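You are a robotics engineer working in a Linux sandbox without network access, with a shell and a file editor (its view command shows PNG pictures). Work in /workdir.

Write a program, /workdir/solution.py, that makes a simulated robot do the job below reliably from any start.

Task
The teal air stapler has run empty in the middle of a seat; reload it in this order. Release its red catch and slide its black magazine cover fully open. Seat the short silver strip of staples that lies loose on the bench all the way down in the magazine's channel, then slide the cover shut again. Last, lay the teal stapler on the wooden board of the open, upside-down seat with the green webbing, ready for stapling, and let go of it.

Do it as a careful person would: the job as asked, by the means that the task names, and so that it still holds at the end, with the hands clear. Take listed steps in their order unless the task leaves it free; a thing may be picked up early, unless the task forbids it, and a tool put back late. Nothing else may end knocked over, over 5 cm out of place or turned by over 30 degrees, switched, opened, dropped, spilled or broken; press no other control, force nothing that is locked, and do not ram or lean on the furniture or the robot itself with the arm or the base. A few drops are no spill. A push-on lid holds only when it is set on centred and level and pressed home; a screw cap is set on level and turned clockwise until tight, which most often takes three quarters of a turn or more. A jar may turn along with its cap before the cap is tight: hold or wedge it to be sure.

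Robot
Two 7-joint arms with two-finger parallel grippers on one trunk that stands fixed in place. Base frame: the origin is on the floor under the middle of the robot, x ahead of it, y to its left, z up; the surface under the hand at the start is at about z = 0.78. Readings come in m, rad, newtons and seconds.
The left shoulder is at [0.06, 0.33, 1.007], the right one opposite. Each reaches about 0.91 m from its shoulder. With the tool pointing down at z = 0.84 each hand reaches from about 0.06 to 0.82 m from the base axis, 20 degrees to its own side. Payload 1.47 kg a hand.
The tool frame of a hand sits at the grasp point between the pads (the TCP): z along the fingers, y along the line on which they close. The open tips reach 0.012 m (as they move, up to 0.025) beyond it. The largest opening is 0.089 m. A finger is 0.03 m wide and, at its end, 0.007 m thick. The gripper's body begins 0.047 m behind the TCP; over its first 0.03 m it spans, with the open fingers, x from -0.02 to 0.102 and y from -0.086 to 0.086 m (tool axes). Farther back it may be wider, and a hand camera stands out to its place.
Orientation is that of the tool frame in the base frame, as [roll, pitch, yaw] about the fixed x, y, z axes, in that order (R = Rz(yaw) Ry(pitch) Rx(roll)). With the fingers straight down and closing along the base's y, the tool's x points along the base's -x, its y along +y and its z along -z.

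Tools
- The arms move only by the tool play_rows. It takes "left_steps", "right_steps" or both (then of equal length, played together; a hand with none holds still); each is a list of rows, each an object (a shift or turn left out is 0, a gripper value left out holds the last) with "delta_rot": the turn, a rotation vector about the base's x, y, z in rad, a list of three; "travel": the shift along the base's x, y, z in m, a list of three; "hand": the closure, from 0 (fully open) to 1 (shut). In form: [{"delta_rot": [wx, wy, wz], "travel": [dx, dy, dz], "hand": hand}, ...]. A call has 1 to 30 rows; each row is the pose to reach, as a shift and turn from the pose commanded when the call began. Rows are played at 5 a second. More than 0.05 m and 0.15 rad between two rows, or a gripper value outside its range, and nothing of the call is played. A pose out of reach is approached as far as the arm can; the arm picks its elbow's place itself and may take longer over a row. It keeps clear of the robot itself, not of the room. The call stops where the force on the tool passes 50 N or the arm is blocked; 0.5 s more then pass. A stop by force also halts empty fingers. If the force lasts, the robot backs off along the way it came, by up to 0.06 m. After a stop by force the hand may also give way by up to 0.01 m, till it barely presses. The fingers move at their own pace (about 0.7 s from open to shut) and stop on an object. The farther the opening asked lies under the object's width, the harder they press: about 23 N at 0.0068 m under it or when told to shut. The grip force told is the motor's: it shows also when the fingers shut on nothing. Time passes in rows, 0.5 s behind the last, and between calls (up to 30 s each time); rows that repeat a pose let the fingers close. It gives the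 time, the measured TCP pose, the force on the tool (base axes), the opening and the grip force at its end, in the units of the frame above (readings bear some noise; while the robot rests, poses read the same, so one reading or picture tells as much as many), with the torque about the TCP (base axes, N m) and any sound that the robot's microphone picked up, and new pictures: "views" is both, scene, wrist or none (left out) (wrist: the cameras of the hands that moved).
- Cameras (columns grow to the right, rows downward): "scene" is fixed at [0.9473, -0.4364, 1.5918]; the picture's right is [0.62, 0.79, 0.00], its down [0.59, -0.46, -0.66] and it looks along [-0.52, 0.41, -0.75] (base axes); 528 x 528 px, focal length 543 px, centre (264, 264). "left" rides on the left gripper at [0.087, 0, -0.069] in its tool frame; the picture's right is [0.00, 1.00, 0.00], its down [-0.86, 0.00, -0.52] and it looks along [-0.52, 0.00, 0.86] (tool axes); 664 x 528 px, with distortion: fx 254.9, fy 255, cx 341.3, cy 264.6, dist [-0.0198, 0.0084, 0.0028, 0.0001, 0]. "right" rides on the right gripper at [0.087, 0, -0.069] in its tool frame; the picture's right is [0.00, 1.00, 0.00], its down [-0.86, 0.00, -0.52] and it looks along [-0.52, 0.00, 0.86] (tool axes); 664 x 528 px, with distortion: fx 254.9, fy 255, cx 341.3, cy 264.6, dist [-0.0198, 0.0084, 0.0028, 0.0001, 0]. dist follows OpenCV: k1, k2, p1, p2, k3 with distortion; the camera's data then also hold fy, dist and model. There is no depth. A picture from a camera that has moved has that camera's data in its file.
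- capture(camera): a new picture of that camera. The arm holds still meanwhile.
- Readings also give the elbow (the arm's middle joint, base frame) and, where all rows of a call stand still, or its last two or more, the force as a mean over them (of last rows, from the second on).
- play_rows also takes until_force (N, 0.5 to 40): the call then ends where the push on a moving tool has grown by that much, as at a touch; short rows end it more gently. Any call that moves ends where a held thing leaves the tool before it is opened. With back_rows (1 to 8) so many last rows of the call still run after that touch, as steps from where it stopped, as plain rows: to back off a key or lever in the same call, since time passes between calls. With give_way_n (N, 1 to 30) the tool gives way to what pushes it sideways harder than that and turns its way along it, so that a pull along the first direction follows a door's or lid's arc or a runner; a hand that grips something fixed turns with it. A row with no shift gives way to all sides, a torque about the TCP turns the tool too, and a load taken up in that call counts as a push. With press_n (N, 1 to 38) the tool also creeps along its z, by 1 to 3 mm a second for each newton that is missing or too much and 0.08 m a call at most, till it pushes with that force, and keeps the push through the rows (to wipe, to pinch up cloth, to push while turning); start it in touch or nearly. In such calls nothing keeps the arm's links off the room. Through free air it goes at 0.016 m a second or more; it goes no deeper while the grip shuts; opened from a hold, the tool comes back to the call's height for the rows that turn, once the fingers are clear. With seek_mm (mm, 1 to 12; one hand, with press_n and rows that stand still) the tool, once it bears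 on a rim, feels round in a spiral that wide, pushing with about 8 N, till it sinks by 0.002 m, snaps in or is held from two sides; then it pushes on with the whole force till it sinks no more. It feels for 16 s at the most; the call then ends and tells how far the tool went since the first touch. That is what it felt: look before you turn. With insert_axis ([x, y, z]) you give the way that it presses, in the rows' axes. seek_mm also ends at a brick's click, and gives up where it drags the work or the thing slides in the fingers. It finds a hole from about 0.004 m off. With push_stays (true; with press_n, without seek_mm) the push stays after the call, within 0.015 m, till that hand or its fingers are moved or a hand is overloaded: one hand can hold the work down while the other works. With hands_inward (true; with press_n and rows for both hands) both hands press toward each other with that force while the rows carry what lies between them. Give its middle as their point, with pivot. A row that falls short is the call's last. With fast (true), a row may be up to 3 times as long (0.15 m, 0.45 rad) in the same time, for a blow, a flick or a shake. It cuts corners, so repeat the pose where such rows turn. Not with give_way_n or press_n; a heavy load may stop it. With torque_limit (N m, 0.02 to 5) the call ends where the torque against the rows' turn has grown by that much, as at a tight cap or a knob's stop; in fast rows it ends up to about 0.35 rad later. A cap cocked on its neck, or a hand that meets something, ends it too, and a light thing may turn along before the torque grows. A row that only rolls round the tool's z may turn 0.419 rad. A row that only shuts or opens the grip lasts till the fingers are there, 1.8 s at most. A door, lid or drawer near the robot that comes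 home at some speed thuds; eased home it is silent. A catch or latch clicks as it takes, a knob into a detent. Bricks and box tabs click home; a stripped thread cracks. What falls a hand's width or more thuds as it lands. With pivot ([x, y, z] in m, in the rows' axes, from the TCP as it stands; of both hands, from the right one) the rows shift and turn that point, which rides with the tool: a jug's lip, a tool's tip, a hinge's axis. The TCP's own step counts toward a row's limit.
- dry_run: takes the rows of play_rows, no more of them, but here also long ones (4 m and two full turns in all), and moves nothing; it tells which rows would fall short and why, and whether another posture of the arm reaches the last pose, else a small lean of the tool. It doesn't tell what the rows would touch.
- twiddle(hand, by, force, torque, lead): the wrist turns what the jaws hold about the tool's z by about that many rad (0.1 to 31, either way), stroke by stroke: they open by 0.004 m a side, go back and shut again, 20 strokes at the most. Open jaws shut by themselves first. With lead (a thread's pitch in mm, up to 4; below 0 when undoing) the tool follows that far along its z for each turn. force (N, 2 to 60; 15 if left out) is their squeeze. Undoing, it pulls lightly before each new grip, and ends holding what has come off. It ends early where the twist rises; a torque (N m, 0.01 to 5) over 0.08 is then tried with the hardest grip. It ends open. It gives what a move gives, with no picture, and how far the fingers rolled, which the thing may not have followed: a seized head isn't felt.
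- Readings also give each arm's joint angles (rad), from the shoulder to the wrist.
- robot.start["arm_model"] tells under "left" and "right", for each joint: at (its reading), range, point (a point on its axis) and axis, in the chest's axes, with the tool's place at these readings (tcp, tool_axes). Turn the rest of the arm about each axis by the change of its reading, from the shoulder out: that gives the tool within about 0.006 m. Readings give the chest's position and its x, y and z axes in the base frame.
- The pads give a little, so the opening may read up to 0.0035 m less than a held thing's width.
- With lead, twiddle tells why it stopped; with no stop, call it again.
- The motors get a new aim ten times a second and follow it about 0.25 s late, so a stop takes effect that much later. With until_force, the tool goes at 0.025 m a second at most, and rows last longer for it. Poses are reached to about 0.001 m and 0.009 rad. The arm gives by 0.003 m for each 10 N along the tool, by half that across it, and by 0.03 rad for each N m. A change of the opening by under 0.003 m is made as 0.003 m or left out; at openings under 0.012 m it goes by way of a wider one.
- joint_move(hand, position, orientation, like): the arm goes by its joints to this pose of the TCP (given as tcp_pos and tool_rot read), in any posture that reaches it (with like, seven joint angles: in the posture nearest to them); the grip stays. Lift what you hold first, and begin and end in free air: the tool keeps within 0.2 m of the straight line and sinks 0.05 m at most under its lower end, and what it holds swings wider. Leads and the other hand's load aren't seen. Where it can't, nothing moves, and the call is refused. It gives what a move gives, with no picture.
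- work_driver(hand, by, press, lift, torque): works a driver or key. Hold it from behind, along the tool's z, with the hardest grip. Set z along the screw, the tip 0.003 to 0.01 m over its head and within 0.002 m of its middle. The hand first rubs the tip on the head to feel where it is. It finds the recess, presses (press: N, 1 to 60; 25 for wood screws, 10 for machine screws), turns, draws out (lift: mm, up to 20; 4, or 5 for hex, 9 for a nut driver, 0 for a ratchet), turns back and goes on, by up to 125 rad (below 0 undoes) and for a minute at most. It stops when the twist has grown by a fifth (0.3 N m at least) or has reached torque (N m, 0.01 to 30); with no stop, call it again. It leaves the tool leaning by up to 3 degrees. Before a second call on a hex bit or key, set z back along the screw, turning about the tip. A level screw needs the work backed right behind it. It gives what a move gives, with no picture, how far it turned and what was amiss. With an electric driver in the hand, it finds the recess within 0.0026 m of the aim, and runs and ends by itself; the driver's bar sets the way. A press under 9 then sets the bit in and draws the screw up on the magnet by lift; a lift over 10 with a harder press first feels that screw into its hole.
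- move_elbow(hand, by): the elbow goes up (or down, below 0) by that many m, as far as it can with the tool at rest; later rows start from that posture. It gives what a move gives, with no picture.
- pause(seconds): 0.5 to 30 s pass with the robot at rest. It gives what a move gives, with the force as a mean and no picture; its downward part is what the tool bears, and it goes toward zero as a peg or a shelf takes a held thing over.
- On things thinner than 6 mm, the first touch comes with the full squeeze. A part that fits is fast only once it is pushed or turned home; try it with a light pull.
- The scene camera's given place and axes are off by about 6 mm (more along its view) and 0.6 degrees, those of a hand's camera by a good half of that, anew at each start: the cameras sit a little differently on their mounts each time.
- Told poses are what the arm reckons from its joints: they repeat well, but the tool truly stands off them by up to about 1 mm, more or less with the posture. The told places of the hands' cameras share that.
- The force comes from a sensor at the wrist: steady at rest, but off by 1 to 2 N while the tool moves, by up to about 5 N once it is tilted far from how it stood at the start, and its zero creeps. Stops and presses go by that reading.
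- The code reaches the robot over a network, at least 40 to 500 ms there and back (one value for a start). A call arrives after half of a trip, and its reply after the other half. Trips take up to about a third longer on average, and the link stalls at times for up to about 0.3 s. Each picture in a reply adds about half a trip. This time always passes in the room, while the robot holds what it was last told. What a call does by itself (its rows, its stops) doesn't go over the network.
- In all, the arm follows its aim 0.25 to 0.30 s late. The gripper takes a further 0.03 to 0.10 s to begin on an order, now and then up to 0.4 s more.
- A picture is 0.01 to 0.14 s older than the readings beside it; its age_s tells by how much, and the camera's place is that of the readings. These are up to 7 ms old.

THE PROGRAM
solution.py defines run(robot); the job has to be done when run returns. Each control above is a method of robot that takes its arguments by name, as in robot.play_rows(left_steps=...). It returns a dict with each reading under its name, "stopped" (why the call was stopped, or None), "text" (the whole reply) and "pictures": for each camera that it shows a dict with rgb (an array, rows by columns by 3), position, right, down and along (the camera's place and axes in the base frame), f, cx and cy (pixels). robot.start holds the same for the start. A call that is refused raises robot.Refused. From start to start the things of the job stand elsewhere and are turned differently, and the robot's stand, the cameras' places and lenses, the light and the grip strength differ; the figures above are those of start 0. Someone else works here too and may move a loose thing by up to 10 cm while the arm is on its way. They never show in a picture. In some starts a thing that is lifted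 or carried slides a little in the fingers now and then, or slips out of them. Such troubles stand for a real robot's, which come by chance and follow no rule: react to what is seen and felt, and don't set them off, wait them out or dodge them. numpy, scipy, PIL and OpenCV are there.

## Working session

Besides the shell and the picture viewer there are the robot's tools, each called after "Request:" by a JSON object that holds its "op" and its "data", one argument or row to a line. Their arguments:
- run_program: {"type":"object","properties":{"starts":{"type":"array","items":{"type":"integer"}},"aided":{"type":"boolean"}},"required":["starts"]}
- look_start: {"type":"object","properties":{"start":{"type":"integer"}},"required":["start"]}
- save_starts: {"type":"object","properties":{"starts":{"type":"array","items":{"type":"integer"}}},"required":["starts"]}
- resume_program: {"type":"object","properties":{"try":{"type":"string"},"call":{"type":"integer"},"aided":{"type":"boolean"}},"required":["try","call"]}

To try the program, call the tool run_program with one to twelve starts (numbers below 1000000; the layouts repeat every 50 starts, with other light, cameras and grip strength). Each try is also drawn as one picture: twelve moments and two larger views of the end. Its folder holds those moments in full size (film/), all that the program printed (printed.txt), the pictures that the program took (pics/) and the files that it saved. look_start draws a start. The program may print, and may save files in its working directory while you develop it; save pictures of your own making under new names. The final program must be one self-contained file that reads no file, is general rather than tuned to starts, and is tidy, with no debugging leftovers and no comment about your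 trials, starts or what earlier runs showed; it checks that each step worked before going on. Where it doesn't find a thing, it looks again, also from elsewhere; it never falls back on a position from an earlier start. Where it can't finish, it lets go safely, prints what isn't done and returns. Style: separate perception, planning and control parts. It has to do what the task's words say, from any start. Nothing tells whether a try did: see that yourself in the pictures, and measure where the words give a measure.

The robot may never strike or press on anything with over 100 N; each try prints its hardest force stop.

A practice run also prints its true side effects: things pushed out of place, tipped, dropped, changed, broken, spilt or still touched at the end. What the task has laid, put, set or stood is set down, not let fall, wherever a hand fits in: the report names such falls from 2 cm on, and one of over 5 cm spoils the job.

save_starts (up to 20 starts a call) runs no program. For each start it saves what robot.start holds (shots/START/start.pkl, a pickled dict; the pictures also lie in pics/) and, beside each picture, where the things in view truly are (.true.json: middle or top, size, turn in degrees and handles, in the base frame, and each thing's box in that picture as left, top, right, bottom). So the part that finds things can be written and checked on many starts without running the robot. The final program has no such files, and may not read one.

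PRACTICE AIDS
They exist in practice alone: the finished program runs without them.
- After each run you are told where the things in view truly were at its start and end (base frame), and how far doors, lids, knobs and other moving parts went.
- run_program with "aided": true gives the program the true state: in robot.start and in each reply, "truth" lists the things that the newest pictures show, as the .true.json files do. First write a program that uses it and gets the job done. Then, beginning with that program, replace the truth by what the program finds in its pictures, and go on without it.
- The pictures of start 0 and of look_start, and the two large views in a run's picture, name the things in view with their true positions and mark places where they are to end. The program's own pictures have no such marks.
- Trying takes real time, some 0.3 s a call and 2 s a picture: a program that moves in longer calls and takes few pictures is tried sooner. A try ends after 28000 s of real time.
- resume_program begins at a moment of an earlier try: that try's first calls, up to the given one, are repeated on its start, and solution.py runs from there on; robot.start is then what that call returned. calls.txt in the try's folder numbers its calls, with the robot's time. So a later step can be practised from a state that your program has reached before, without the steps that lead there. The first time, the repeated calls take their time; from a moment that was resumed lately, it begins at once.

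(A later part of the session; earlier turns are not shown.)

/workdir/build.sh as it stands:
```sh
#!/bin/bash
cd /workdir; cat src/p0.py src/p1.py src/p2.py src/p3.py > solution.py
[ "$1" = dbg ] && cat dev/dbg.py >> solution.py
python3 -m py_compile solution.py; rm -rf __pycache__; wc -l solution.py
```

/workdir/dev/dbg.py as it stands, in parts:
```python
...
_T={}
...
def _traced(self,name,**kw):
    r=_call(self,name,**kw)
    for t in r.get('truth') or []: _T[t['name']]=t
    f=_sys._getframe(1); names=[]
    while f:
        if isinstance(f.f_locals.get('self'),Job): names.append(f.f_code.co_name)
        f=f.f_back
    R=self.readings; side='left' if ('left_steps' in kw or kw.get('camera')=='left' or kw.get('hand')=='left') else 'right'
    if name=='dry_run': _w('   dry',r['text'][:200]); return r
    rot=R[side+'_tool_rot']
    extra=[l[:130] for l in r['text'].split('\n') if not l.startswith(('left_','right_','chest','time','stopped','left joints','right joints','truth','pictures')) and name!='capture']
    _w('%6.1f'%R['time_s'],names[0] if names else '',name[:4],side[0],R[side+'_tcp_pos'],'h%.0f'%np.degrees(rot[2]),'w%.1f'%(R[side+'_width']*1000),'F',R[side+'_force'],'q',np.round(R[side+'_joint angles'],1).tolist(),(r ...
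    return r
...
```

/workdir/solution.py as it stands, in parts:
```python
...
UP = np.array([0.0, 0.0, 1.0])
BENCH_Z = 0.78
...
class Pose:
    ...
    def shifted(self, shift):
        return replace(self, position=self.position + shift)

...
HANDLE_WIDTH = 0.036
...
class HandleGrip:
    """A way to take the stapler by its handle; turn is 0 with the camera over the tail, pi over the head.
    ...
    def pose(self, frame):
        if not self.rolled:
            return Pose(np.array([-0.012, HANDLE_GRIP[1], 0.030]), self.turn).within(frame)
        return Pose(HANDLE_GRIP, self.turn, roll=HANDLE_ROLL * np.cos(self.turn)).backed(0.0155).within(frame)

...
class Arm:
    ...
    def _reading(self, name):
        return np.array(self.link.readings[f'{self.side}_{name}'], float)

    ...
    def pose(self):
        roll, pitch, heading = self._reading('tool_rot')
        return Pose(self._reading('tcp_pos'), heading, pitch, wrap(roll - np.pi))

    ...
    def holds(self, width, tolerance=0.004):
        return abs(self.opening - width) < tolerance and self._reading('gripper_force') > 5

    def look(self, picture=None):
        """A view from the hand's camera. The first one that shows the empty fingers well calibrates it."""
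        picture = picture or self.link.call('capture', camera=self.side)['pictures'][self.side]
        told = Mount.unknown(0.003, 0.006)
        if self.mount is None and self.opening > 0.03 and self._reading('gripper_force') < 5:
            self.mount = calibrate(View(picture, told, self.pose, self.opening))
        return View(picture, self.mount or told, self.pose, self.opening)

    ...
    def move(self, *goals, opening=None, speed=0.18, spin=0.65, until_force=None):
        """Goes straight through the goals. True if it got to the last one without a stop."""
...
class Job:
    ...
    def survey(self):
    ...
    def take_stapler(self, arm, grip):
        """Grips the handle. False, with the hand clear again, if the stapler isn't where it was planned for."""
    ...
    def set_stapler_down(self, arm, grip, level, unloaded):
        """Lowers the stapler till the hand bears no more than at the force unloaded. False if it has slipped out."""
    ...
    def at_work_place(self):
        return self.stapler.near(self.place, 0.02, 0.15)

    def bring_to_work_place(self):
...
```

Request:
{"op": "run_program", "data": {
  "starts": [0,3,6,13,15,21],
  "aided": true
}}

```text
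start 0: the program ran to its end; ended at 325 s after 140 calls; force stops 0; side effects: none; picture: runs/022_start0/film.png
truly, at the start (base frame, m): magazine cover middle [0.494, -0.198, 0.813], slid to 0.0 (shut 0.0, open 0.095); staple strip middle [0.61, -0.34, 0.783], turned -28.0 degrees; teal stapler magazine top [0.546, -0.205, 0.797], turned 173.0 degrees; air stapler middle [0.491, -0.146, 0.803], turned 173.0 degrees; board of the open seat top [0.524, 0.308, 0.85], turned -121.0 degrees; loose thread middle [0.419, 0.045, 0.781]; loose thread middle [0.528, 0.0, 0.781]; teal stapler catch middle [0.421, -0.164, 0.816], slid to -0.0 (shut 0.0, open 0.01); stapler trigger middle [0.538, -0.168, 0.803], turned to -0.0 degrees (shut 0.0, open 17.0); seat cover edge middle [0.519, 0.31, 0.841], its own corners [[0.455, 0.628, 0.882], [0.201, 0.213, 0.882], [0.59, 0.012, 0.885], [0.819, 0.388, 0.886]], 36% lying open; open seat middle [0.522, 0.305, 0.817], turned -121.0 degrees; seat wadding middle [0.329, 0.421, 0.841], its own corners [[0.405, 0.57, 0.852], [0.231, 0.3, 0.854], [0.231, 0.243, 0.829], [0.443, 0.589, 0.829]], 86% lying open
truly, at the end (base frame, m): magazine cover middle [0.703, 0.262, 0.883], slid to 0.0 (shut 0.0, open 0.095); teal stapler magazine top [0.73, 0.307, 0.867], turned -121.0 degrees; air stapler middle [0.655, 0.28, 0.873], turned -121.0 degrees; board of the open seat top [0.524, 0.308, 0.85], turned -121.0 degrees; seat wadding middle [0.329, 0.421, 0.841], its own corners [[0.405, 0.57, 0.852], [0.231, 0.3, 0.854], [0.231, 0.243, 0.829], [0.443, 0.589, 0.829]], 86% lying open; seat cover edge middle [0.518, 0.309, 0.84], its own corners [[0.455, 0.628, 0.882], [0.205, 0.213, 0.883], [0.582, 0.016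, 0.883], [0.819, 0.388, 0.886]], 41% lying open; open seat middle [0.522, 0.305, 0.817], turned -121.0 degrees; teal stapler catch middle [0.635, 0.214, 0.886], slid to 0.01 (shut 0.0, open 0.01); stapler trigger middle [0.693, 0.315, 0.873], turned to -0.0 degrees (shut 0.0, open 17.0); flat screwdriver middle [0.717, -0.374, 0.791], turned 132.0 degrees; seat standing on its edge middle [0.601, -0.832, 1.022], turned -57.0 degrees; air hose middle [0.388, -0.13, 0.718]
truly, parts that move: magazine cover slides from 0 (shut) to 95 (open) mm: 0 at the start, 0 to 95 on the way, 0 at the end; teal stapler catch slides from 0 (shut) to 10 (open) mm: -0 at the start, -0 to 10 on the way, 10 at the end; stapler trigger turns from 0 (shut) to 17 (open) degrees: -0 at the start, -0 to -0 on the way, -0 at the end
Done: find the things.
Done: put the stapler where both hands reach it.
Done: release the catch.
Done: open the cover.
Done: seat the strip.
Done: shut the cover.
Done: lay the stapler on the board.

start 3: the program ran to its end; ended at 268 s after 138 calls; force stops 0; side effects: none; picture: runs/022_start3/film.png
truly, at the start (base frame, m): magazine cover middle [0.62, -0.077, 0.813], slid to 0.0 (shut 0.0, open 0.095); staple strip middle [0.71, -0.34, 0.783], turned -28.0 degrees; teal stapler magazine top [0.568, -0.087, 0.797], turned 11.0 degrees; air stapler middle [0.639, -0.125, 0.803], turned 11.0 degrees; board of the open seat top [0.624, 0.308, 0.85], turned -121.0 degrees; loose thread middle [0.519, 0.045, 0.781]; loose thread middle [0.628, 0.0, 0.781]; seat cover edge middle [0.619, 0.31, 0.841], its own corners [[0.555, 0.628, 0.882], [0.301, 0.213, 0.882], [0.69, 0.012, 0.885], [0.919, 0.388, 0.886]], 36% lying open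; stapler trigger middle [0.587, -0.119, 0.803], turned to -0.0 degrees (shut 0.0, open 17.0); open seat middle [0.622, 0.305, 0.817], turned -121.0 degrees; seat wadding middle [0.429, 0.421, 0.841], its own corners [[0.505, 0.57, 0.852], [0.331, 0.3, 0.854], [0.331, 0.243, 0.829], [0.543, 0.589, 0.829]], 86% lying open; teal stapler catch middle [0.7, -0.086, 0.816], slid to -0.0 (shut 0.0, open 0.01)
truly, at the end (base frame, m): magazine cover middle [0.802, 0.265, 0.883], slid to -0.0 (shut 0.0, open 0.095); teal stapler magazine top [0.828, 0.31, 0.867], turned -120.0 degrees; air stapler middle [0.753, 0.282, 0.873], turned -120.0 degrees; board of the open seat top [0.624, 0.308, 0.85], turned -121.0 degrees; seat wadding middle [0.429, 0.421, 0.841], its own corners [[0.505, 0.57, 0.852], [0.331, 0.3, 0.854], [0.331, 0.243, 0.829], [0.543, 0.589, 0.829]], 86% lying open; seat cover edge middle [0.621, 0.313, 0.84], its own corners [[0.555, 0.628, 0.882], [0.299, 0.214, 0.881], [0.692, 0.017, 0.885], [0.919, 0.388, 0.886]], 38% lying open; open seat middle [0.622, 0.305, 0.817], turned -121.0 degrees; teal stapler catch middle [0.734, 0.216, 0.886], slid to 0.01 (shut 0.0, open 0.01); stapler trigger middle [0.791, 0.317, 0.873], turned to -0.0 degrees (shut 0.0, open 17.0)
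truly, parts that move: magazine cover slides from 0 (shut) to 95 (open) mm: 0 at the start, 0 to 95 on the way, -0 at the end; stapler trigger turns from 0 (shut) to 17 (open) degrees: -0 at the start, -0 to -0 on the way, -0 at the end; teal stapler catch slides from 0 (shut) to 10 (open) mm: -0 at the start, -0 to 10 on the way, 10 at the end
Done: find the things.
Done: put the stapler where both hands reach it.
Done: release the catch.
Done: open the cover.
Done: seat the strip.
Done: shut the cover.
Done: lay the stapler on the board.

start 6: the program ran to its end; ended at 265 s after 137 calls; force stops 0; side effects: none; picture: runs/022_start6/film.png
truly, at the start (base frame, m): magazine cover middle [0.599, -0.11, 0.813], slid to 0.0 (shut 0.0, open 0.095); staple strip middle [0.66, -0.34, 0.783], turned -28.0 degrees; teal stapler magazine top [0.546, -0.108, 0.797], turned -1.0 degrees; air stapler middle [0.607, -0.161, 0.803], turned -1.0 degrees; board of the open seat top [0.574, 0.308, 0.85], turned -121.0 degrees; loose thread middle [0.469, 0.045, 0.781]; stapler trigger middle [0.558, -0.144, 0.803], turned to -0.0 degrees (shut 0.0, open 17.0); seat cover edge middle [0.569, 0.31, 0.841], its own corners [[0.505, 0.628, 0.882], [0.251, 0.213, 0.882], [0.64, 0.012, 0.885], [0.869, 0.388, 0.886]], 36% lying open; loose thread middle [0.578, 0.0, 0.781]; open seat middle [0.572, 0.305, 0.817], turned -121.0 degrees; air hose middle [0.473, -0.27, 0.694]; teal stapler catch middle [0.674, -0.135, 0.816], slid to -0.0 (shut 0.0, open 0.01); seat wadding middle [0.379, 0.421, 0.841], its own corners [[0.455, 0.57, 0.852], [0.281, 0.3, 0.854], [0.281, 0.243, 0.829], [0.493, 0.589, 0.829]], 86% lying open; loose thread middle [0.789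, -0.247, 0.781]
truly, at the end (base frame, m): magazine cover middle [0.751, 0.262, 0.883], slid to 0.0 (shut 0.0, open 0.095); teal stapler magazine top [0.777, 0.308, 0.867], turned -120.0 degrees; air stapler middle [0.702, 0.28, 0.873], turned -120.0 degrees; board of the open seat top [0.574, 0.308, 0.85], turned -121.0 degrees; seat wadding middle [0.379, 0.421, 0.841], its own corners [[0.455, 0.57, 0.852], [0.281, 0.3, 0.854], [0.281, 0.243, 0.829], [0.493, 0.589, 0.829]], 86% lying open; seat cover edge middle [0.571, 0.313, 0.84], its own corners [[0.505, 0.628, 0.882], [0.249, 0.214, 0.881], [0.642, 0.016, 0.885], [0.869, 0.388, 0.886]], 38% lying open; open seat middle [0.572, 0.305, 0.817], turned -121.0 degrees; teal stapler catch middle [0.683, 0.213, 0.886], slid to 0.01 (shut 0.0, open 0.01); stapler trigger middle [0.741, 0.315, 0.873], turned to -0.0 degrees (shut 0.0, open 17.0)
truly, parts that move: magazine cover slides from 0 (shut) to 95 (open) mm: 0 at the start, 0 to 95 on the way, 0 at the end; stapler trigger turns from 0 (shut) to 17 (open) degrees: -0 at the start, -0 to -0 on the way, -0 at the end; teal stapler catch slides from 0 (shut) to 10 (open) mm: -0 at the start, -0 to 10 on the way, 10 at the end
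Done: find the things.
Done: put the stapler where both hands reach it.
Done: release the catch.
Done: open the cover.
Done: seat the strip.
Done: shut the cover.
Done: lay the stapler on the board.

start 13: the program ran to its end; ended at 463 s after 239 calls; force stops 0; side effects: none; picture: runs/022_start13/film.png
truly, at the start (base frame, m): magazine cover middle [0.647, -0.213, 0.813], slid to 0.0 (shut 0.0, open 0.095); staple strip middle [0.66, -0.34, 0.783], turned -28.0 degrees; teal stapler magazine top [0.7, -0.212, 0.797], turned -179.0 degrees; air stapler middle [0.637, -0.162, 0.803], turned -179.0 degrees; board of the open seat top [0.574, 0.308, 0.85], turned -121.0 degrees; teal stapler catch middle [0.571, -0.191, 0.816], slid to -0.0 (shut 0.0, open 0.01); loose thread middle [0.469, 0.045, 0.781]; stapler trigger middle [0.687, -0.177, 0.803], turned to -0.0 degrees (shut 0.0, open 17.0); loose thread middle [0.578, 0.0, 0.781]; seat cover edge middle [0.569, 0.31, 0.841], its own corners [[0.505, 0.628, 0.882], [0.251, 0.213, 0.882], [0.64, 0.012, 0.885], [0.869, 0.388, 0.886]], 36% lying open; open seat middle [0.572, 0.305, 0.817], turned -121.0 degrees; loose thread middle [0.731, -0.463, 0.781]; seat wadding middle [0.379, 0.421, 0.841], its own corners [[0.455, 0.57, 0.852], [0.281, 0.3, 0.854], [0.281, 0.243, 0.829], [0.493, 0.589, 0.829]], 86% lying open
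truly, at the end (base frame, m): magazine cover middle [0.753, 0.262, 0.883], slid to 0.0004 (shut 0.0, open 0.095); teal stapler magazine top [0.779, 0.308, 0.867], turned -120.0 degrees; air stapler middle [0.704, 0.28, 0.873], turned -120.0 degrees; board of the open seat top [0.574, 0.308, 0.85], turned -121.0 degrees; seat wadding middle [0.379, 0.421, 0.841], its own corners [[0.455, 0.57, 0.852], [0.281, 0.3, 0.854], [0.281, 0.243, 0.829], [0.493, 0.589, 0.829]], 86% lying open; seat cover edge middle [0.569, 0.31, 0.841], its own corners [[0.505, 0.628, 0.882], [0.251, 0.213, 0.882], [0.64, 0.012, 0.885], [0.869, 0.388, 0.886]], 36% lying open; open seat middle [0.572, 0.305, 0.817], turned -121.0 degrees; teal stapler catch middle [0.685, 0.214, 0.886], slid to 0.0097 (shut 0.0, open 0.01); stapler trigger middle [0.742, 0.315, 0.873], turned to -0.0 degrees (shut 0.0, open 17.0); air hose middle [0.443, -0.136, 0.73]
truly, parts that move: magazine cover slides from 0 (shut) to 95 (open) mm: 0 at the start, 0 to 95 on the way, 0.4 at the end; teal stapler catch slides from 0 (shut) to 10 (open) mm: -0 at the start, -0 to 10 on the way, 9.7 at the end; stapler trigger turns from 0 (shut) to 17 (open) degrees: -0 at the start, -0 to -0 on the way, -0 at the end
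Done: find the things.
The stapler slipped out of the hand.
Done: put the stapler where both hands reach it.
Done: release the catch.
Done: open the cover.
Done: seat the strip.
Done: shut the cover.
The stapler slipped out of the hand.
The stapler slipped out of the hand.
The stapler slipped out of the hand.
Done: lay the stapler on the board.

start 15: the program ran to its end; ended at 276 s after 139 calls; force stops 0; side effects: none; picture: runs/022_start15/film.png
truly, at the start (base frame, m): magazine cover middle [0.503, -0.3, 0.813], slid to 0.0 (shut 0.0, open 0.095); staple strip middle [0.66, -0.34, 0.783], turned -28.0 degrees; teal stapler magazine top [0.555, -0.3, 0.797], turned -179.0 degrees; air stapler middle [0.493, -0.249, 0.803], turned -179.0 degrees; board of the open seat top [0.574, 0.308, 0.85], turned -121.0 degrees; teal stapler catch middle [0.426, -0.277, 0.816], slid to -0.0 (shut 0.0, open 0.01); loose thread middle [0.469, 0.045, 0.781]; loose thread middle [0.578, 0.0, 0.781]; stapler trigger middle [0.542, -0.264, 0.803], turned to -0.0 degrees (shut 0.0, open 17.0); seat cover edge middle [0.569, 0.31, 0.841], its own corners [[0.505, 0.628, 0.882], [0.251, 0.213, 0.882], [0.64, 0.012, 0.885], [0.869, 0.388, 0.886]], 36% lying open; open seat middle [0.572, 0.305, 0.817], turned -121.0 degrees; loose thread middle [0.731, -0.463, 0.781]
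truly, at the end (base frame, m): magazine cover middle [0.753, 0.262, 0.883], slid to 0.0 (shut 0.0, open 0.095); teal stapler magazine top [0.78, 0.307, 0.867], turned -121.0 degrees; air stapler middle [0.704, 0.28, 0.873], turned -121.0 degrees; board of the open seat top [0.574, 0.308, 0.85], turned -121.0 degrees; seat wadding middle [0.379, 0.421, 0.841], its own corners [[0.455, 0.57, 0.852], [0.281, 0.3, 0.854], [0.281, 0.243, 0.829], [0.492, 0.589, 0.829]], 86% lying open; seat cover edge middle [0.568, 0.309, 0.84], its own corners [[0.505, 0.628, 0.882], [0.255, 0.213, 0.883], [0.632, 0.016, 0.883], [0.869, 0.388, 0.886]], 40% lying open; open seat middle [0.572, 0.305, 0.817], turned -121.0 degrees; teal stapler catch middle [0.684, 0.214, 0.886], slid to 0.01 (shut 0.0, open 0.01); stapler trigger middle [0.743, 0.315, 0.873], turned to -0.0 degrees (shut 0.0, open 17.0); air hose middle [0.433, -0.125, 0.711]
truly, parts that move: magazine cover slides from 0 (shut) to 95 (open) mm: 0 at the start, 0 to 95 on the way, 0 at the end; teal stapler catch slides from 0 (shut) to 10 (open) mm: -0 at the start, -0 to 10 on the way, 10 at the end; stapler trigger turns from 0 (shut) to 17 (open) degrees: -0 at the start, -0 to -0 on the way, -0 at the end
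Done: find the things.
Done: put the stapler where both hands reach it.
Done: release the catch.
Done: open the cover.
Done: seat the strip.
Done: shut the cover.
Done: lay the stapler on the board.

start 21: the program ran to its end; ended at 299 s after 141 calls; force stops 0; side effects: none; picture: runs/022_start21/film.png
truly, at the start (base frame, m): magazine cover middle [0.548, -0.29, 0.813], slid to 0.0 (shut 0.0, open 0.095); staple strip middle [0.66, -0.29, 0.783], turned -28.0 degrees; teal stapler magazine top [0.56, -0.238, 0.797], turned -103.0 degrees; air stapler middle [0.496, -0.287, 0.803], turned -103.0 degrees; board of the open seat top [0.574, 0.358, 0.85], turned -121.0 degrees; loose thread middle [0.469, 0.095, 0.781]; loose thread middle [0.578, 0.05, 0.781]; teal stapler catch middle [0.507, -0.359, 0.816], slid to -0.0 (shut 0.0, open 0.01); stapler trigger middle [0.523, -0.242, 0.803], turned to -0.0 degrees (shut 0.0, open 17.0); seat cover edge middle [0.569, 0.36, 0.841], its own corners [[0.505, 0.678, 0.882], [0.251, 0.263, 0.882], [0.64, 0.062, 0.885], [0.869, 0.438, 0.886]], 36% lying open; open seat middle [0.572, 0.355, 0.817], turned -121.0 degrees
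truly, at the end (base frame, m): magazine cover middle [0.752, 0.315, 0.883], slid to 0.0 (shut 0.0, open 0.095); teal stapler magazine top [0.778, 0.36, 0.867], turned -120.0 degrees; air stapler middle [0.703, 0.332, 0.873], turned -120.0 degrees; board of the open seat top [0.574, 0.358, 0.85], turned -121.0 degrees; seat wadding middle [0.379, 0.471, 0.841], its own corners [[0.455, 0.62, 0.852], [0.281, 0.35, 0.854], [0.281, 0.293, 0.829], [0.492, 0.639, 0.829]], 86% lying open; seat cover edge middle [0.571, 0.363, 0.84], its own corners [[0.505, 0.678, 0.882], [0.249, 0.264, 0.881], [0.642, 0.067, 0.885], [0.869, 0.438, 0.886]], 38% lying open; open seat middle [0.572, 0.355, 0.817], turned -121.0 degrees; teal stapler catch middle [0.684, 0.266, 0.886], slid to 0.01 (shut 0.0, open 0.01); stapler trigger middle [0.741, 0.367, 0.873], turned to -0.0 degrees (shut 0.0, open 17.0); loose thread middle [0.731, -0.413, 0.781]; seat standing on its edge middle [0.652, -0.782, 1.022], turned -57.0 degrees
truly, parts that move: magazine cover slides from 0 (shut) to 95 (open) mm: 0 at the start, 0 to 95 on the way, 0 at the end; teal stapler catch slides from 0 (shut) to 10 (open) mm: -0 at the start, -0 to 10 on the way, 10 at the end; stapler trigger turns from 0 (shut) to 17 (open) degrees: -0 at the start, -0 to -0 on the way, -0 at the end
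Done: find the things.
Done: put the stapler where both hands reach it.
Done: release the catch.
Done: open the cover.
Done: seat the strip.
Done: shut the cover.
Done: lay the stapler on the board.
```

```bash
cd /workdir && python3 dev/tr.py 022 | cut -c1-210; python3 dev/tr.py 022_start13 255 470 | grep -E "lift_st|set_stap|take_stap|TRUE|droop" | cut -c1-200
```

```text
== 022_start0
@9       turn_to_work 97.70481376018728
   69.2 steady_stapler play l [0.4638, -0.0769, 0.8503] h89 w0.0 F [-4.9, 6.2, 18.4]
  109.8 steady_stapler play l [0.4639, -0.0776, 0.8504] h87 w0.0 F [-4.6, 6.6, 16.8]
@204       strip_in_channel ((-0.05749999999999995), {'name': 'staple strip', 'centre': [0.502, -0.126, 0.803], 'size': [0.04, 0.012, 0.006], 'yaw': -93.0, 'tilt': 90, 'foot_top_z': [0.797, 0.809]})
  235.0 steady_stapler play l [0.4631, -0.078, 0.8504] h87 w0.0 F [-6.1, 7.3, 17.8]
@294       droop_in_hand ((-4.0), 14)
== 022_start13
@8       turn_to_work 89.00439443062123
   28.4 shift_stapler play r [0.6753, -0.1323, 0.8568] h1 w0.0 F [0.2, 0.5, -1.0] stopped in row 6 (right hand): the held thing left the tool; the comma
   30.9 set_stapler_down play r [0.674, -0.1083, 0.9416] h1 w0.0 F [0.2, 0.2, -0.6]  ['right hand OOR: row 2 (row 2: the arm is stretched; short by 0.014 m and 0.0 rad)']
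@32       turn_to_work 89.3435001144884
@32    dry right hand would fall short: row 1 (row 1: the arm is stretched; short by 0.011 m and 0.0 rad; another posture of the arm reaches the last pose)
@32    dry right hand would fall short: row 1 (row 1: the arm is stretched; short by 0.011 m and 0.0 rad; another posture of the arm reaches the last pose)
@32    dry right hand would fall short: row 1 (row 1: the arm is stretched; short by 0.011 m and 0.0 rad; another posture of the arm reaches the last pose)
@32    dry right hand would fall short: row 1 (row 1: the arm is stretched; short by 0.011 m and 0.0 rad; another posture of the arm reaches the last pose)
   34.4 park play r [0.6717, -0.1084, 0.9493] h1 w88.8 F [0.2, 0.4, -0.9]  ['right hand OOR: row 1 (row 1: the arm is stretched; short by 0.011 m and 0.0 rad)']
   35.3 park play r [0.6707, -0.1094, 0.9532] h1 w88.8 F [0.3, 0.1, -0.3]  ['right hand OOR: row 1 (row 1: the arm is stretched; short by 0.026 m and 0.0 rad)']
   38.2 park join r [0.3996, -0.44, 1.0298] h0 w88.8 F [0.8, 0.7, -0.7]
@59       droop_in_hand ((8.5), 3)
   97.8 steady_stapler play l [0.4628, -0.0783, 0.85] h90 w0.0 F [-6.5, 6.0, 17.6]
  135.4 steady_stapler play l [0.4625, -0.0788, 0.8499] h88 w0.0 F [-6.8, 6.5, 17.7]
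@218       strip_in_channel ((-0.05649999999999995), {'name': 'staple strip', 'centre': [0.501, -0.127, 0.803], 'size': [0.04, 0.012, 0.006], 'yaw': -92.0, 'tilt': 90, 'foot_top_z': [0.797, 0.809]})
  245.6 steady_stapler play l [0.4627, -0.0796, 0.8502] h88 w0.0 F [-7.2, 3.7, 17.8]
  259.6 push_knob play r [0.4965, -0.2468, 0.8402] h-92 w0.0 F [0.4, -0.9, -0.4] TOUCH ['heard: thud']
  294.4 set_stapler_down play l [0.4192, -0.1405, 0.859] h-92 w0.0 F [0.0, 0.4, 0.5] stopped in row 1 (left hand): the held thing left the tool; the comman
  326.6 lift_stapler_to play l [0.4244, -0.1413, 0.8572] h-96 w0.0 F [0.0, 0.5, 0.3] stopped in row 6 (left hand): the held thing left the tool; the comman
  327.4 set_stapler_down play l [0.42, -0.1395, 0.8654] h-96 w0.0 F [0.1, 0.7, 0.4] stopped in row 1 (left hand): the held thing left the tool; the comman
@340       turn_to_work 9.821728481871109
  398.4 lift_stapler_to play l [0.4461, -0.1392, 0.8985] h-91 w0.0 F [0.0, 0.1, 0.2] stopped in row 4 (left hand): the held thing left the tool; the comman
@434       droop_in_hand ((8.5), 1)
== 022_start15
@8       turn_to_work 89.33633039256628
   58.8 steady_stapler play l [0.4641, -0.0789, 0.851] h90 w0.0 F [-6.0, 7.2, 18.6]
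   91.6 steady_stapler play l [0.4631, -0.0782, 0.8509] h89 w0.0 F [-6.2, 7.6, 17.9]
@172       strip_in_channel ((-0.05749999999999995), {'name': 'staple strip', 'centre': [0.504, -0.125, 0.803], 'size': [0.04, 0.012, 0.006], 'yaw': -91.0, 'tilt': 90, 'foot_top_z': [0.797, 0.809]})
  198.9 steady_stapler play l [0.4636, -0.0797, 0.8507] h89 w0.0 F [-6.4, 7.3, 17.4]
@248       droop_in_hand ((1.0), 7)
== 022_start21
@8       turn_to_work 13.09196419880569
   63.8 steady_stapler play l [0.4616, -0.0784, 0.8504] h90 w0.0 F [-6.0, 7.4, 18.0]
  104.0 steady_stapler play l [0.4621, -0.0793, 0.8504] h88 w0.0 F [-6.4, 7.7, 18.3]
@189       strip_in_channel ((-0.056999999999999953), {'name': 'staple strip', 'centre': [0.5, -0.128, 0.803], 'size': [0.04, 0.012, 0.006], 'yaw': -91.0, 'tilt': 90, 'foot_top_z': [0.797, 0.809]})
  216.9 steady_stapler play l [0.4625, -0.0795, 0.8506] h89 w0.0 F [-6.5, 7.1, 17.7]
  231.7 push_knob play r [0.4975, -0.2462, 0.8399] h-92 w0.0 F [-0.1, -1.2, 0.0] TOUCH ['heard: thud']
@269       droop_in_hand ((7.499999999999999), 0)
== 022_start3
@8       turn_to_work -100.58727517162265
   50.3 steady_stapler play l [0.4919, -0.0769, 0.85] h90 w0.0 F [-7.2, 7.7, 18.7]
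   83.7 steady_stapler play l [0.4909, -0.0767, 0.85] h88 w0.0 F [-7.2, 8.0, 18.4]
@164       strip_in_channel ((-0.05649999999999995), {'name': 'staple strip', 'centre': [0.53, -0.125, 0.803], 'size': [0.04, 0.012, 0.006], 'yaw': -93.0, 'tilt': 90, 'foot_top_z': [0.797, 0.809]})
  190.5 steady_stapler play l [0.4916, -0.078, 0.8502] h88 w0.0 F [-7.1, 7.8, 18.1]
@240       droop_in_hand ((10.000000000000002), 1)
== 022_start6
@8       turn_to_work -88.71514236506638
   51.7 steady_stapler play l [0.4622, -0.0778, 0.8501] h90 w0.0 F [-5.3, 5.7, 17.4]
   87.7 steady_stapler play l [0.4617, -0.0779, 0.8501] h89 w0.0 F [-6.1, 6.7, 19.3]
@163       strip_in_channel ((-0.057499999999999954), {'name': 'staple strip', 'centre': [0.499, -0.124, 0.803], 'size': [0.04, 0.012, 0.006], 'yaw': -92.0, 'tilt': 90, 'foot_top_z': [0.797, 0.809]})
  189.1 steady_stapler play l [0.4617, -0.0789, 0.85] h88 w0.0 F [-5.6, 6.4, 17.8]
@238       droop_in_hand ((4.500000000000001), 4)
      stapler True [ 0.4473 -0.1817  0.78  ] -92.1 cover 0.2 catch 10.2 ([31, 36, 32, 49], [31, 36, 32, 53]) ('TRUE', [0.448, -0.182, 0.803], -92.0, 0, 0.0, 0.01)
 283.0 take_stapler play l [0.3539, -0.1537, 0.9286] h-92 w46.5 F [0.4, 0.3, 0.2]
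      stapler True [ 0.4483 -0.1815  0.78  ] -92.2 cover 0.1 catch 9.7 ([30, 33, 26, 49], [31, 33, 32, 58]) ('TRUE', [0.448, -0.182, 0.803], -92.0, 0, 0.0, 0.01)
 284.3 take_stapler play l [0.3897, -0.1394, 0.8686] h-92 w46.5 F [-0.2, 0.1, 0.9]
      stapler True [ 0.4482 -0.1813  0.78  ] -92.4 cover None catch 10.4 ([24, 32, 40, 20], [26, 32, 54, 32]) ('TRUE', [0.448, -0.182, 0.803], -92.0, 0, 0.0, 0.01)
 285.9 take_stapler play l [0.3978, -0.1387, 0.8559] h-92 w46.5 F [-0.2, 0.1, 0.5]
 286.8 take_stapler play l [0.3978, -0.1396, 0.8549] h-92 w46.5 F [0.1, 0.2, 0.4]
 287.6 take_stapler play l [0.3966, -0.1383, 0.8557] h-92 w46.5 F [-0.3, 0.5, 0.3]
 290.3 take_stapler play l [0.4207, -0.1404, 0.8163] h-92 w46.5 F [0.0, 0.2, 0.3]
 291.9 take_stapler play l [0.4207, -0.1404, 0.8165] h-92 w36.0 F [-0.4, 0.9, 0.5]
 293.9 lift_stapler_to play l [0.4215, -0.1409, 0.8604] h-92 w35.7 F [0.2, 0.0, 0.4]
 294.4 set_stapler_down play l [0.4192, -0.1405, 0.859] h-92 w0.0 F [0.0, 0.4, 0.5] stopped in row 1 (left hand): the held thing left the tool; the comman
 296.1 set_stapler_down play l [0.4191, -0.1402, 1.0099] h-92 w0.0 F [0.1, 0.4, 0.2]
 297.6 set_stapler_down play l [0.4191, -0.1405, 1.0102] h-92 w88.8 F [0.0, 0.3, 0.4]
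      stapler True [ 0.4488 -0.1838  0.78  ] -96.2 cover 0.1 catch 10.1 ([31, 37, 30, 50], [31, 37, 30, 53]) ('TRUE', [0.45, -0.185, 0.803], -96.0, 0, 0.0, 0.01)
 315.9 take_stapler play l [0.357, -0.1487, 0.9293] h-96 w46.8 F [-0.1, 0.2, 0.3]
      stapler True [ 0.45  -0.184  0.78 ] -96.3 cover 0.1 catch 9.9 ([30, 33, 27, 50], [31, 33, 32, 58]) ('TRUE', [0.45, -0.185, 0.803], -96.0, 0, 0.0, 0.01)
 317.5 take_stapler play l [0.3953, -0.1374, 0.8686] h-96 w46.8 F [0.1, 0.5, 0.6]
      stapler True [ 0.4494 -0.1839  0.78  ] -96.5 cover None catch 10.3 ([25, 31, 41, 22], [26, 31, 55, 34]) ('TRUE', [0.45, -0.185, 0.803], -96.0, 0, 0.0, 0.01)
 319.0 take_stapler play l [0.4021, -0.1388, 0.8548] h-97 w46.8 F [-0.1, 0.5, 0.5]
 319.9 take_stapler play l [0.4025, -0.1374, 0.856] h-96 w46.8 F [-0.2, 0.4, 0.3]
 320.8 take_stapler play l [0.4021, -0.1388, 0.8548] h-97 w46.8 F [0.0, 0.2, 0.2]
 323.2 take_stapler play l [0.4237, -0.1408, 0.8166] h-97 w46.8 F [0.3, 0.2, 0.7]
 324.3 take_stapler play l [0.4246, -0.1407, 0.8173] h-97 w36.0 F [2.3, -0.4, 2.2]
 326.6 lift_stapler_to play l [0.4244, -0.1413, 0.8572] h-96 w0.0 F [0.0, 0.5, 0.3] stopped in row 6 (left hand): the held thing left the tool; the comman
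 327.4 set_stapler_down play l [0.42, -0.1395, 0.8654] h-96 w0.0 F [0.1, 0.7, 0.4] stopped in row 1 (left hand): the held thing left the tool; the comman
 329.3 set_stapler_down play l [0.4206, -0.1391, 1.0106] h-96 w0.0 F [0.1, 0.7, 0.6]
 330.7 set_stapler_down play l [0.4204, -0.1391, 1.0102] h-96 w88.8 F [0.2, 0.7, 0.6]
      stapler True [ 0.4498 -0.1883  0.78  ] -99.8 cover 0.6 catch 10.2 ([31, 38, 30, 49], [31, 38, 30, 53]) ('TRUE', [0.451, -0.189, 0.803], -100.0, 0, 0.0003, 0.01)
 347.0 take_stapler play r [0.3608, -0.1673, 0.9602] h74 w47.1 F [0.8, 0.9, -0.3]
 348.1 take_stapler play r [0.3576, -0.1666, 0.9294] h80 w47.1 F [0.4, 0.6, -0.2]
      stapler True [ 0.4497 -0.1894  0.78  ] -99.9 cover 0.1 catch 9.0 ([74, 50, 17, 20], [82, 52, 22, 28]) ('TRUE', [0.451, -0.189, 0.803], -100.0, 0, 0.0003, 0.01)
 349.6 take_stapler play r [0.398, -0.1405, 0.8686] h80 w47.1 F [0.2, 0.1, 0.0]
      stapler True [ 0.4497 -0.1895  0.78  ] -100.0 cover 0.3 catch None ([73, 52, 12, 16], [84, 59, 13, 36]) ('TRUE', [0.451, -0.189, 0.803], -100.0, 0, 0.0003, 0.01)
 351.2 take_stapler play r [0.4049, -0.1406, 0.8551] h80 w47.1 F [0.5, 0.3, -0.6]
 352.1 take_stapler play r [0.4058, -0.1415, 0.8557] h80 w47.1 F [0.8, 0.5, -0.1]
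 352.9 take_stapler play r [0.4044, -0.1411, 0.8546] h80 w47.1 F [0.2, 0.2, 0.2]
 355.4 take_stapler play r [0.4275, -0.1444, 0.817] h80 w47.1 F [0.5, 0.3, 0.0]
 356.5 take_stapler play r [0.4276, -0.1449, 0.8171] h80 w36.0 F [4.0, 1.7, 0.0]
 364.0 set_stapler_down play r [0.4205, -0.1389, 0.819] h90 w36.0 F [-0.9, 0.9, -6.7] TOUCH
      stapler True [ 0.4513 -0.1786  0.78  ] -90.7 cover 0.5 catch 10.3 ([31, 36, 32, 49], [31, 36, 32, 52]) ('TRUE', [0.452, -0.179, 0.803], -91.0, 0, 0.0002, 0.01)
      stapler True [ 0.4514 -0.179   0.78  ] -90.7 cover 0.6 catch 10.3 ([31, 38, 31, 50], [31, 38, 32, 53]) ('TRUE', [0.452, -0.179, 0.803], -91.0, 0, 0.0002, 0.01)
 386.7 take_stapler play l [0.3565, -0.1531, 0.9289] h-90 w47.7 F [-0.1, 0.7, 0.2]
      stapler True [ 0.4523 -0.1788  0.78  ] -90.8 cover 0.3 catch 1.6 ([30, 33, 20, 50], [31, 33, 32, 58]) ('TRUE', [0.452, -0.179, 0.803], -91.0, 0, 0.0002, 0.01)
 388.3 take_stapler play l [0.3935, -0.1374, 0.8687] h-91 w47.7 F [-0.1, 0.2, 0.5]
      stapler True [ 0.4524 -0.1792  0.78  ] -91.0 cover None catch 10.3 ([25, 32, 40, 19], [26, 32, 54, 32]) ('TRUE', [0.452, -0.179, 0.803], -91.0, 0, 0.0002, 0.01)
 389.8 take_stapler play l [0.4011, -0.1383, 0.8542] h-91 w47.7 F [0.0, 0.2, 0.4]
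 390.9 take_stapler play l [0.4003, -0.138, 0.8569] h-91 w47.7 F [0.3, 0.7, 0.1]
 391.7 take_stapler play l [0.4013, -0.1385, 0.8549] h-91 w47.7 F [0.0, 0.6, 0.4]
 394.2 take_stapler play l [0.4231, -0.1394, 0.8158] h-91 w47.7 F [0.0, 0.2, 0.2]
 395.3 take_stapler play l [0.4235, -0.139, 0.8164] h-91 w36.0 F [2.4, 0.6, 1.5]
 397.1 lift_stapler_to play l [0.4229, -0.139, 0.8568] h-91 w36.0 F [0.0, 0.2, -8.6]
 398.4 lift_stapler_to play l [0.4461, -0.1392, 0.8985] h-91 w0.0 F [0.0, 0.1, 0.2] stopped in row 4 (left hand): the held thing left the tool; the comman
 399.9 set_stapler_down play l [0.421, -0.1385, 0.9411] h-91 w0.0 F [0.2, 0.4, 0.1]
 401.8 set_stapler_down play l [0.4204, -0.1379, 1.0104] h-91 w0.0 F [0.0, 0.7, 0.2]
 403.2 set_stapler_down play l [0.4205, -0.1384, 1.0107] h-91 w88.8 F [0.0, 0.2, 0.3]
      stapler True [ 0.4529 -0.1833  0.78  ] -96.8 cover 0.4 catch 9.9 ([31, 38, 30, 50], [31, 38, 30, 53]) ('TRUE', [0.454, -0.184, 0.803], -97.0, 0, 0.0004, 0.0097)
 422.3 take_stapler play l [0.362, -0.1469, 0.9291] h-96 w46.8 F [0.1, 0.2, 0.3]
      stapler True [ 0.4541 -0.1829  0.78  ] -96.9 cover 0.3 catch 9.6 ([29, 33, 27, 50], [31, 33, 32, 58]) ('TRUE', [0.454, -0.184, 0.803], -97.0, 0, 0.0004, 0.0097)
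 423.9 take_stapler play l [0.4004, -0.1357, 0.8686] h-97 w46.8 F [0.3, 0.5, 0.6]
      stapler True [ 0.4537 -0.1831  0.78  ] -97.1 cover None catch 10.2 ([25, 31, 40, 19], [26, 31, 55, 31]) ('TRUE', [0.454, -0.184, 0.803], -97.0, 0, 0.0004, 0.0097)
 425.4 take_stapler play l [0.4065, -0.1367, 0.8555] h-97 w46.8 F [-0.2, 0.7, 0.4]
 428.2 take_stapler play l [0.4291, -0.1401, 0.8166] h-97 w46.8 F [-0.2, 0.1, 0.0]
 429.7 take_stapler play l [0.4291, -0.1401, 0.817] h-97 w36.0 F [3.6, -1.0, 0.3]
 431.5 lift_stapler_to play l [0.4284, -0.1401, 0.8568] h-97 w36.0 F [-0.3, 0.4, -9.2]
 433.8 lift_stapler_to play l [0.4894, -0.1393, 0.9654] h-97 w36.0 F [-0.6, 0.8, -9.5]
      droop_in_hand ((8.5), 1)
 440.0 lift_stapler_to play l [0.6982, 0.3305, 0.9672] h-120 w36.0 F [-0.5, 0.0, -9.4]
 441.6 set_stapler_down play l [0.6988, 0.3312, 0.927] h-120 w36.0 F [0.1, 0.6, -8.5]
 445.8 set_stapler_down play l [0.6979, 0.3305, 0.8869] h-120 w36.0 F [-0.1, 0.8, -4.2] TOUCH
      stapler True [0.7034 0.2783 0.8487] -120.7 cover 0.2 catch 8.9 ([77, 50, 22, 18], [84, 52, 22, 28]) ('TRUE', [0.704, 0.28, 0.873], -120.0, 0, 0.0004, 0.0097)
```

View /workdir/runs/022_start13/film.png

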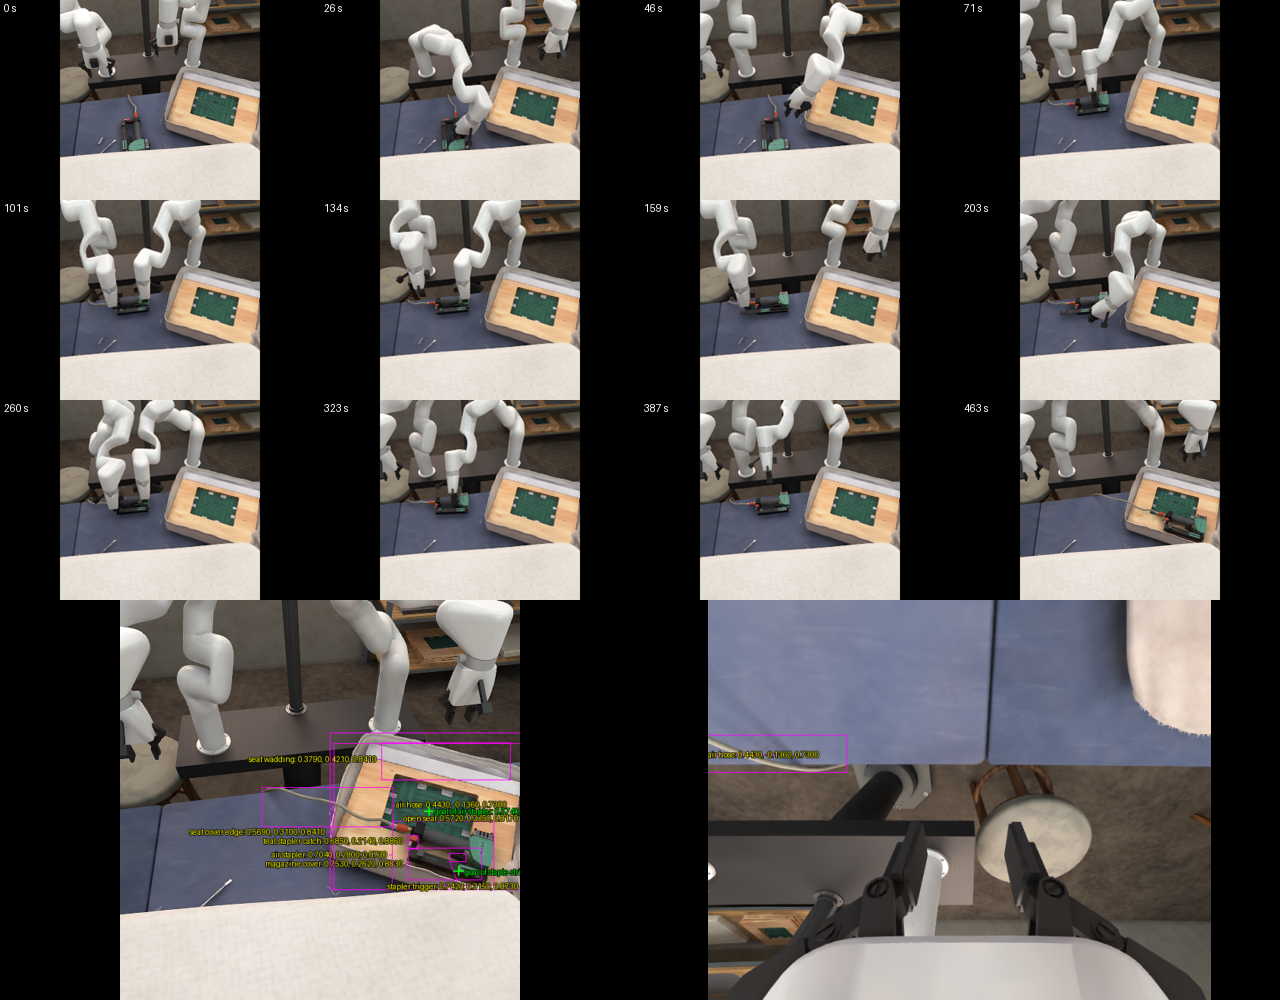

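```bash
cd /workdir && ls runs/022_start13 | head -20; sed -n 1,30p runs/022_start13/calls.txt | cut -c1-250; grep -l "slipped" runs/*/printed.txt | while read f; do echo $f $(grep -c slipped $f); done; ls -d runs/0{17,18,19,20,21,22}_* | wc -l
```

```text
calls.txt
film
film.png
pics
printed.txt
solution.py
trace.txt
1 3.9 s play_rows
2 4.1 s capture
3 8.0 s play_rows
4 8.6 s dry_run
5 15.7 s play_rows
6 16.9 s play_rows
7 17.1 s capture
8 18.6 s play_rows
9 18.8 s capture
10 20.2 s play_rows
11 21.2 s play_rows
12 22.1 s play_rows
13 24.8 s play_rows
14 26.4 s play_rows
15 28.4 s play_rows
16 29.8 s play_rows
17 30.9 s play_rows
18 32.4 s play_rows
19 32.6 s capture
20 33.0 s dry_run
21 33.1 s dry_run
22 33.3 s dry_run
23 33.4 s dry_run
24 34.4 s play_rows
25 35.3 s play_rows
26 38.2 s joint_move
27 39.1 s play_rows
28 46.3 s play_rows
29 47.5 s play_rows
30 47.7 s capture
runs/017_start13/printed.txt 1
runs/019_start6/printed.txt 1
runs/020_start15/printed.txt 1
runs/020_start21/printed.txt 2
runs/022_start13/printed.txt 4
37
```

```bash
cd /workdir && sed -i "s|'w%.1f'%(R\[side+'_width'\]\*1000),|'w%.1f'%(R[side+'_width']*1000),'g%.0f'%R[side+'_gripper_force'],|" dev/dbg.py && cat > dev/x_lift.py <<'EOF'

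def run(robot):
    job=Job(robot); job.survey(); job.bring_to_work_place()
    arm=job.left; grip=HandleGrip(0.0)
    def state():
        arm.look(); t=_T['air stapler']
        loc=(np.array(t['centre'])-arm.pose.position)@arm.pose.axes*1000
        return 'w%.1f F%.1f %s t%d'%(arm.opening*1000,arm.lift,loc.round().astype(int).tolist(),t['tilt'])
    for i in range(7):
        if not job.at_work_place(): job.bring_to_work_place()
        if not job.take_stapler(arm,grip): print('miss'); continue
        o=['g%.1f'%arm._reading('gripper_force'),state()]; un=arm.lift
        for dz in (0.02,0.02,0.03):
            if arm.holds(HANDLE_WIDTH):
                arm.move(arm.pose.shifted(UP*dz),speed=0.04); o.append(state())
        print(' | '.join(o))
        job.set_stapler_down(arm,grip,BENCH_Z,un)
EOF
./build.sh dbg; cat dev/x_lift.py >> solution.py
```

```text
1475 solution.py
```

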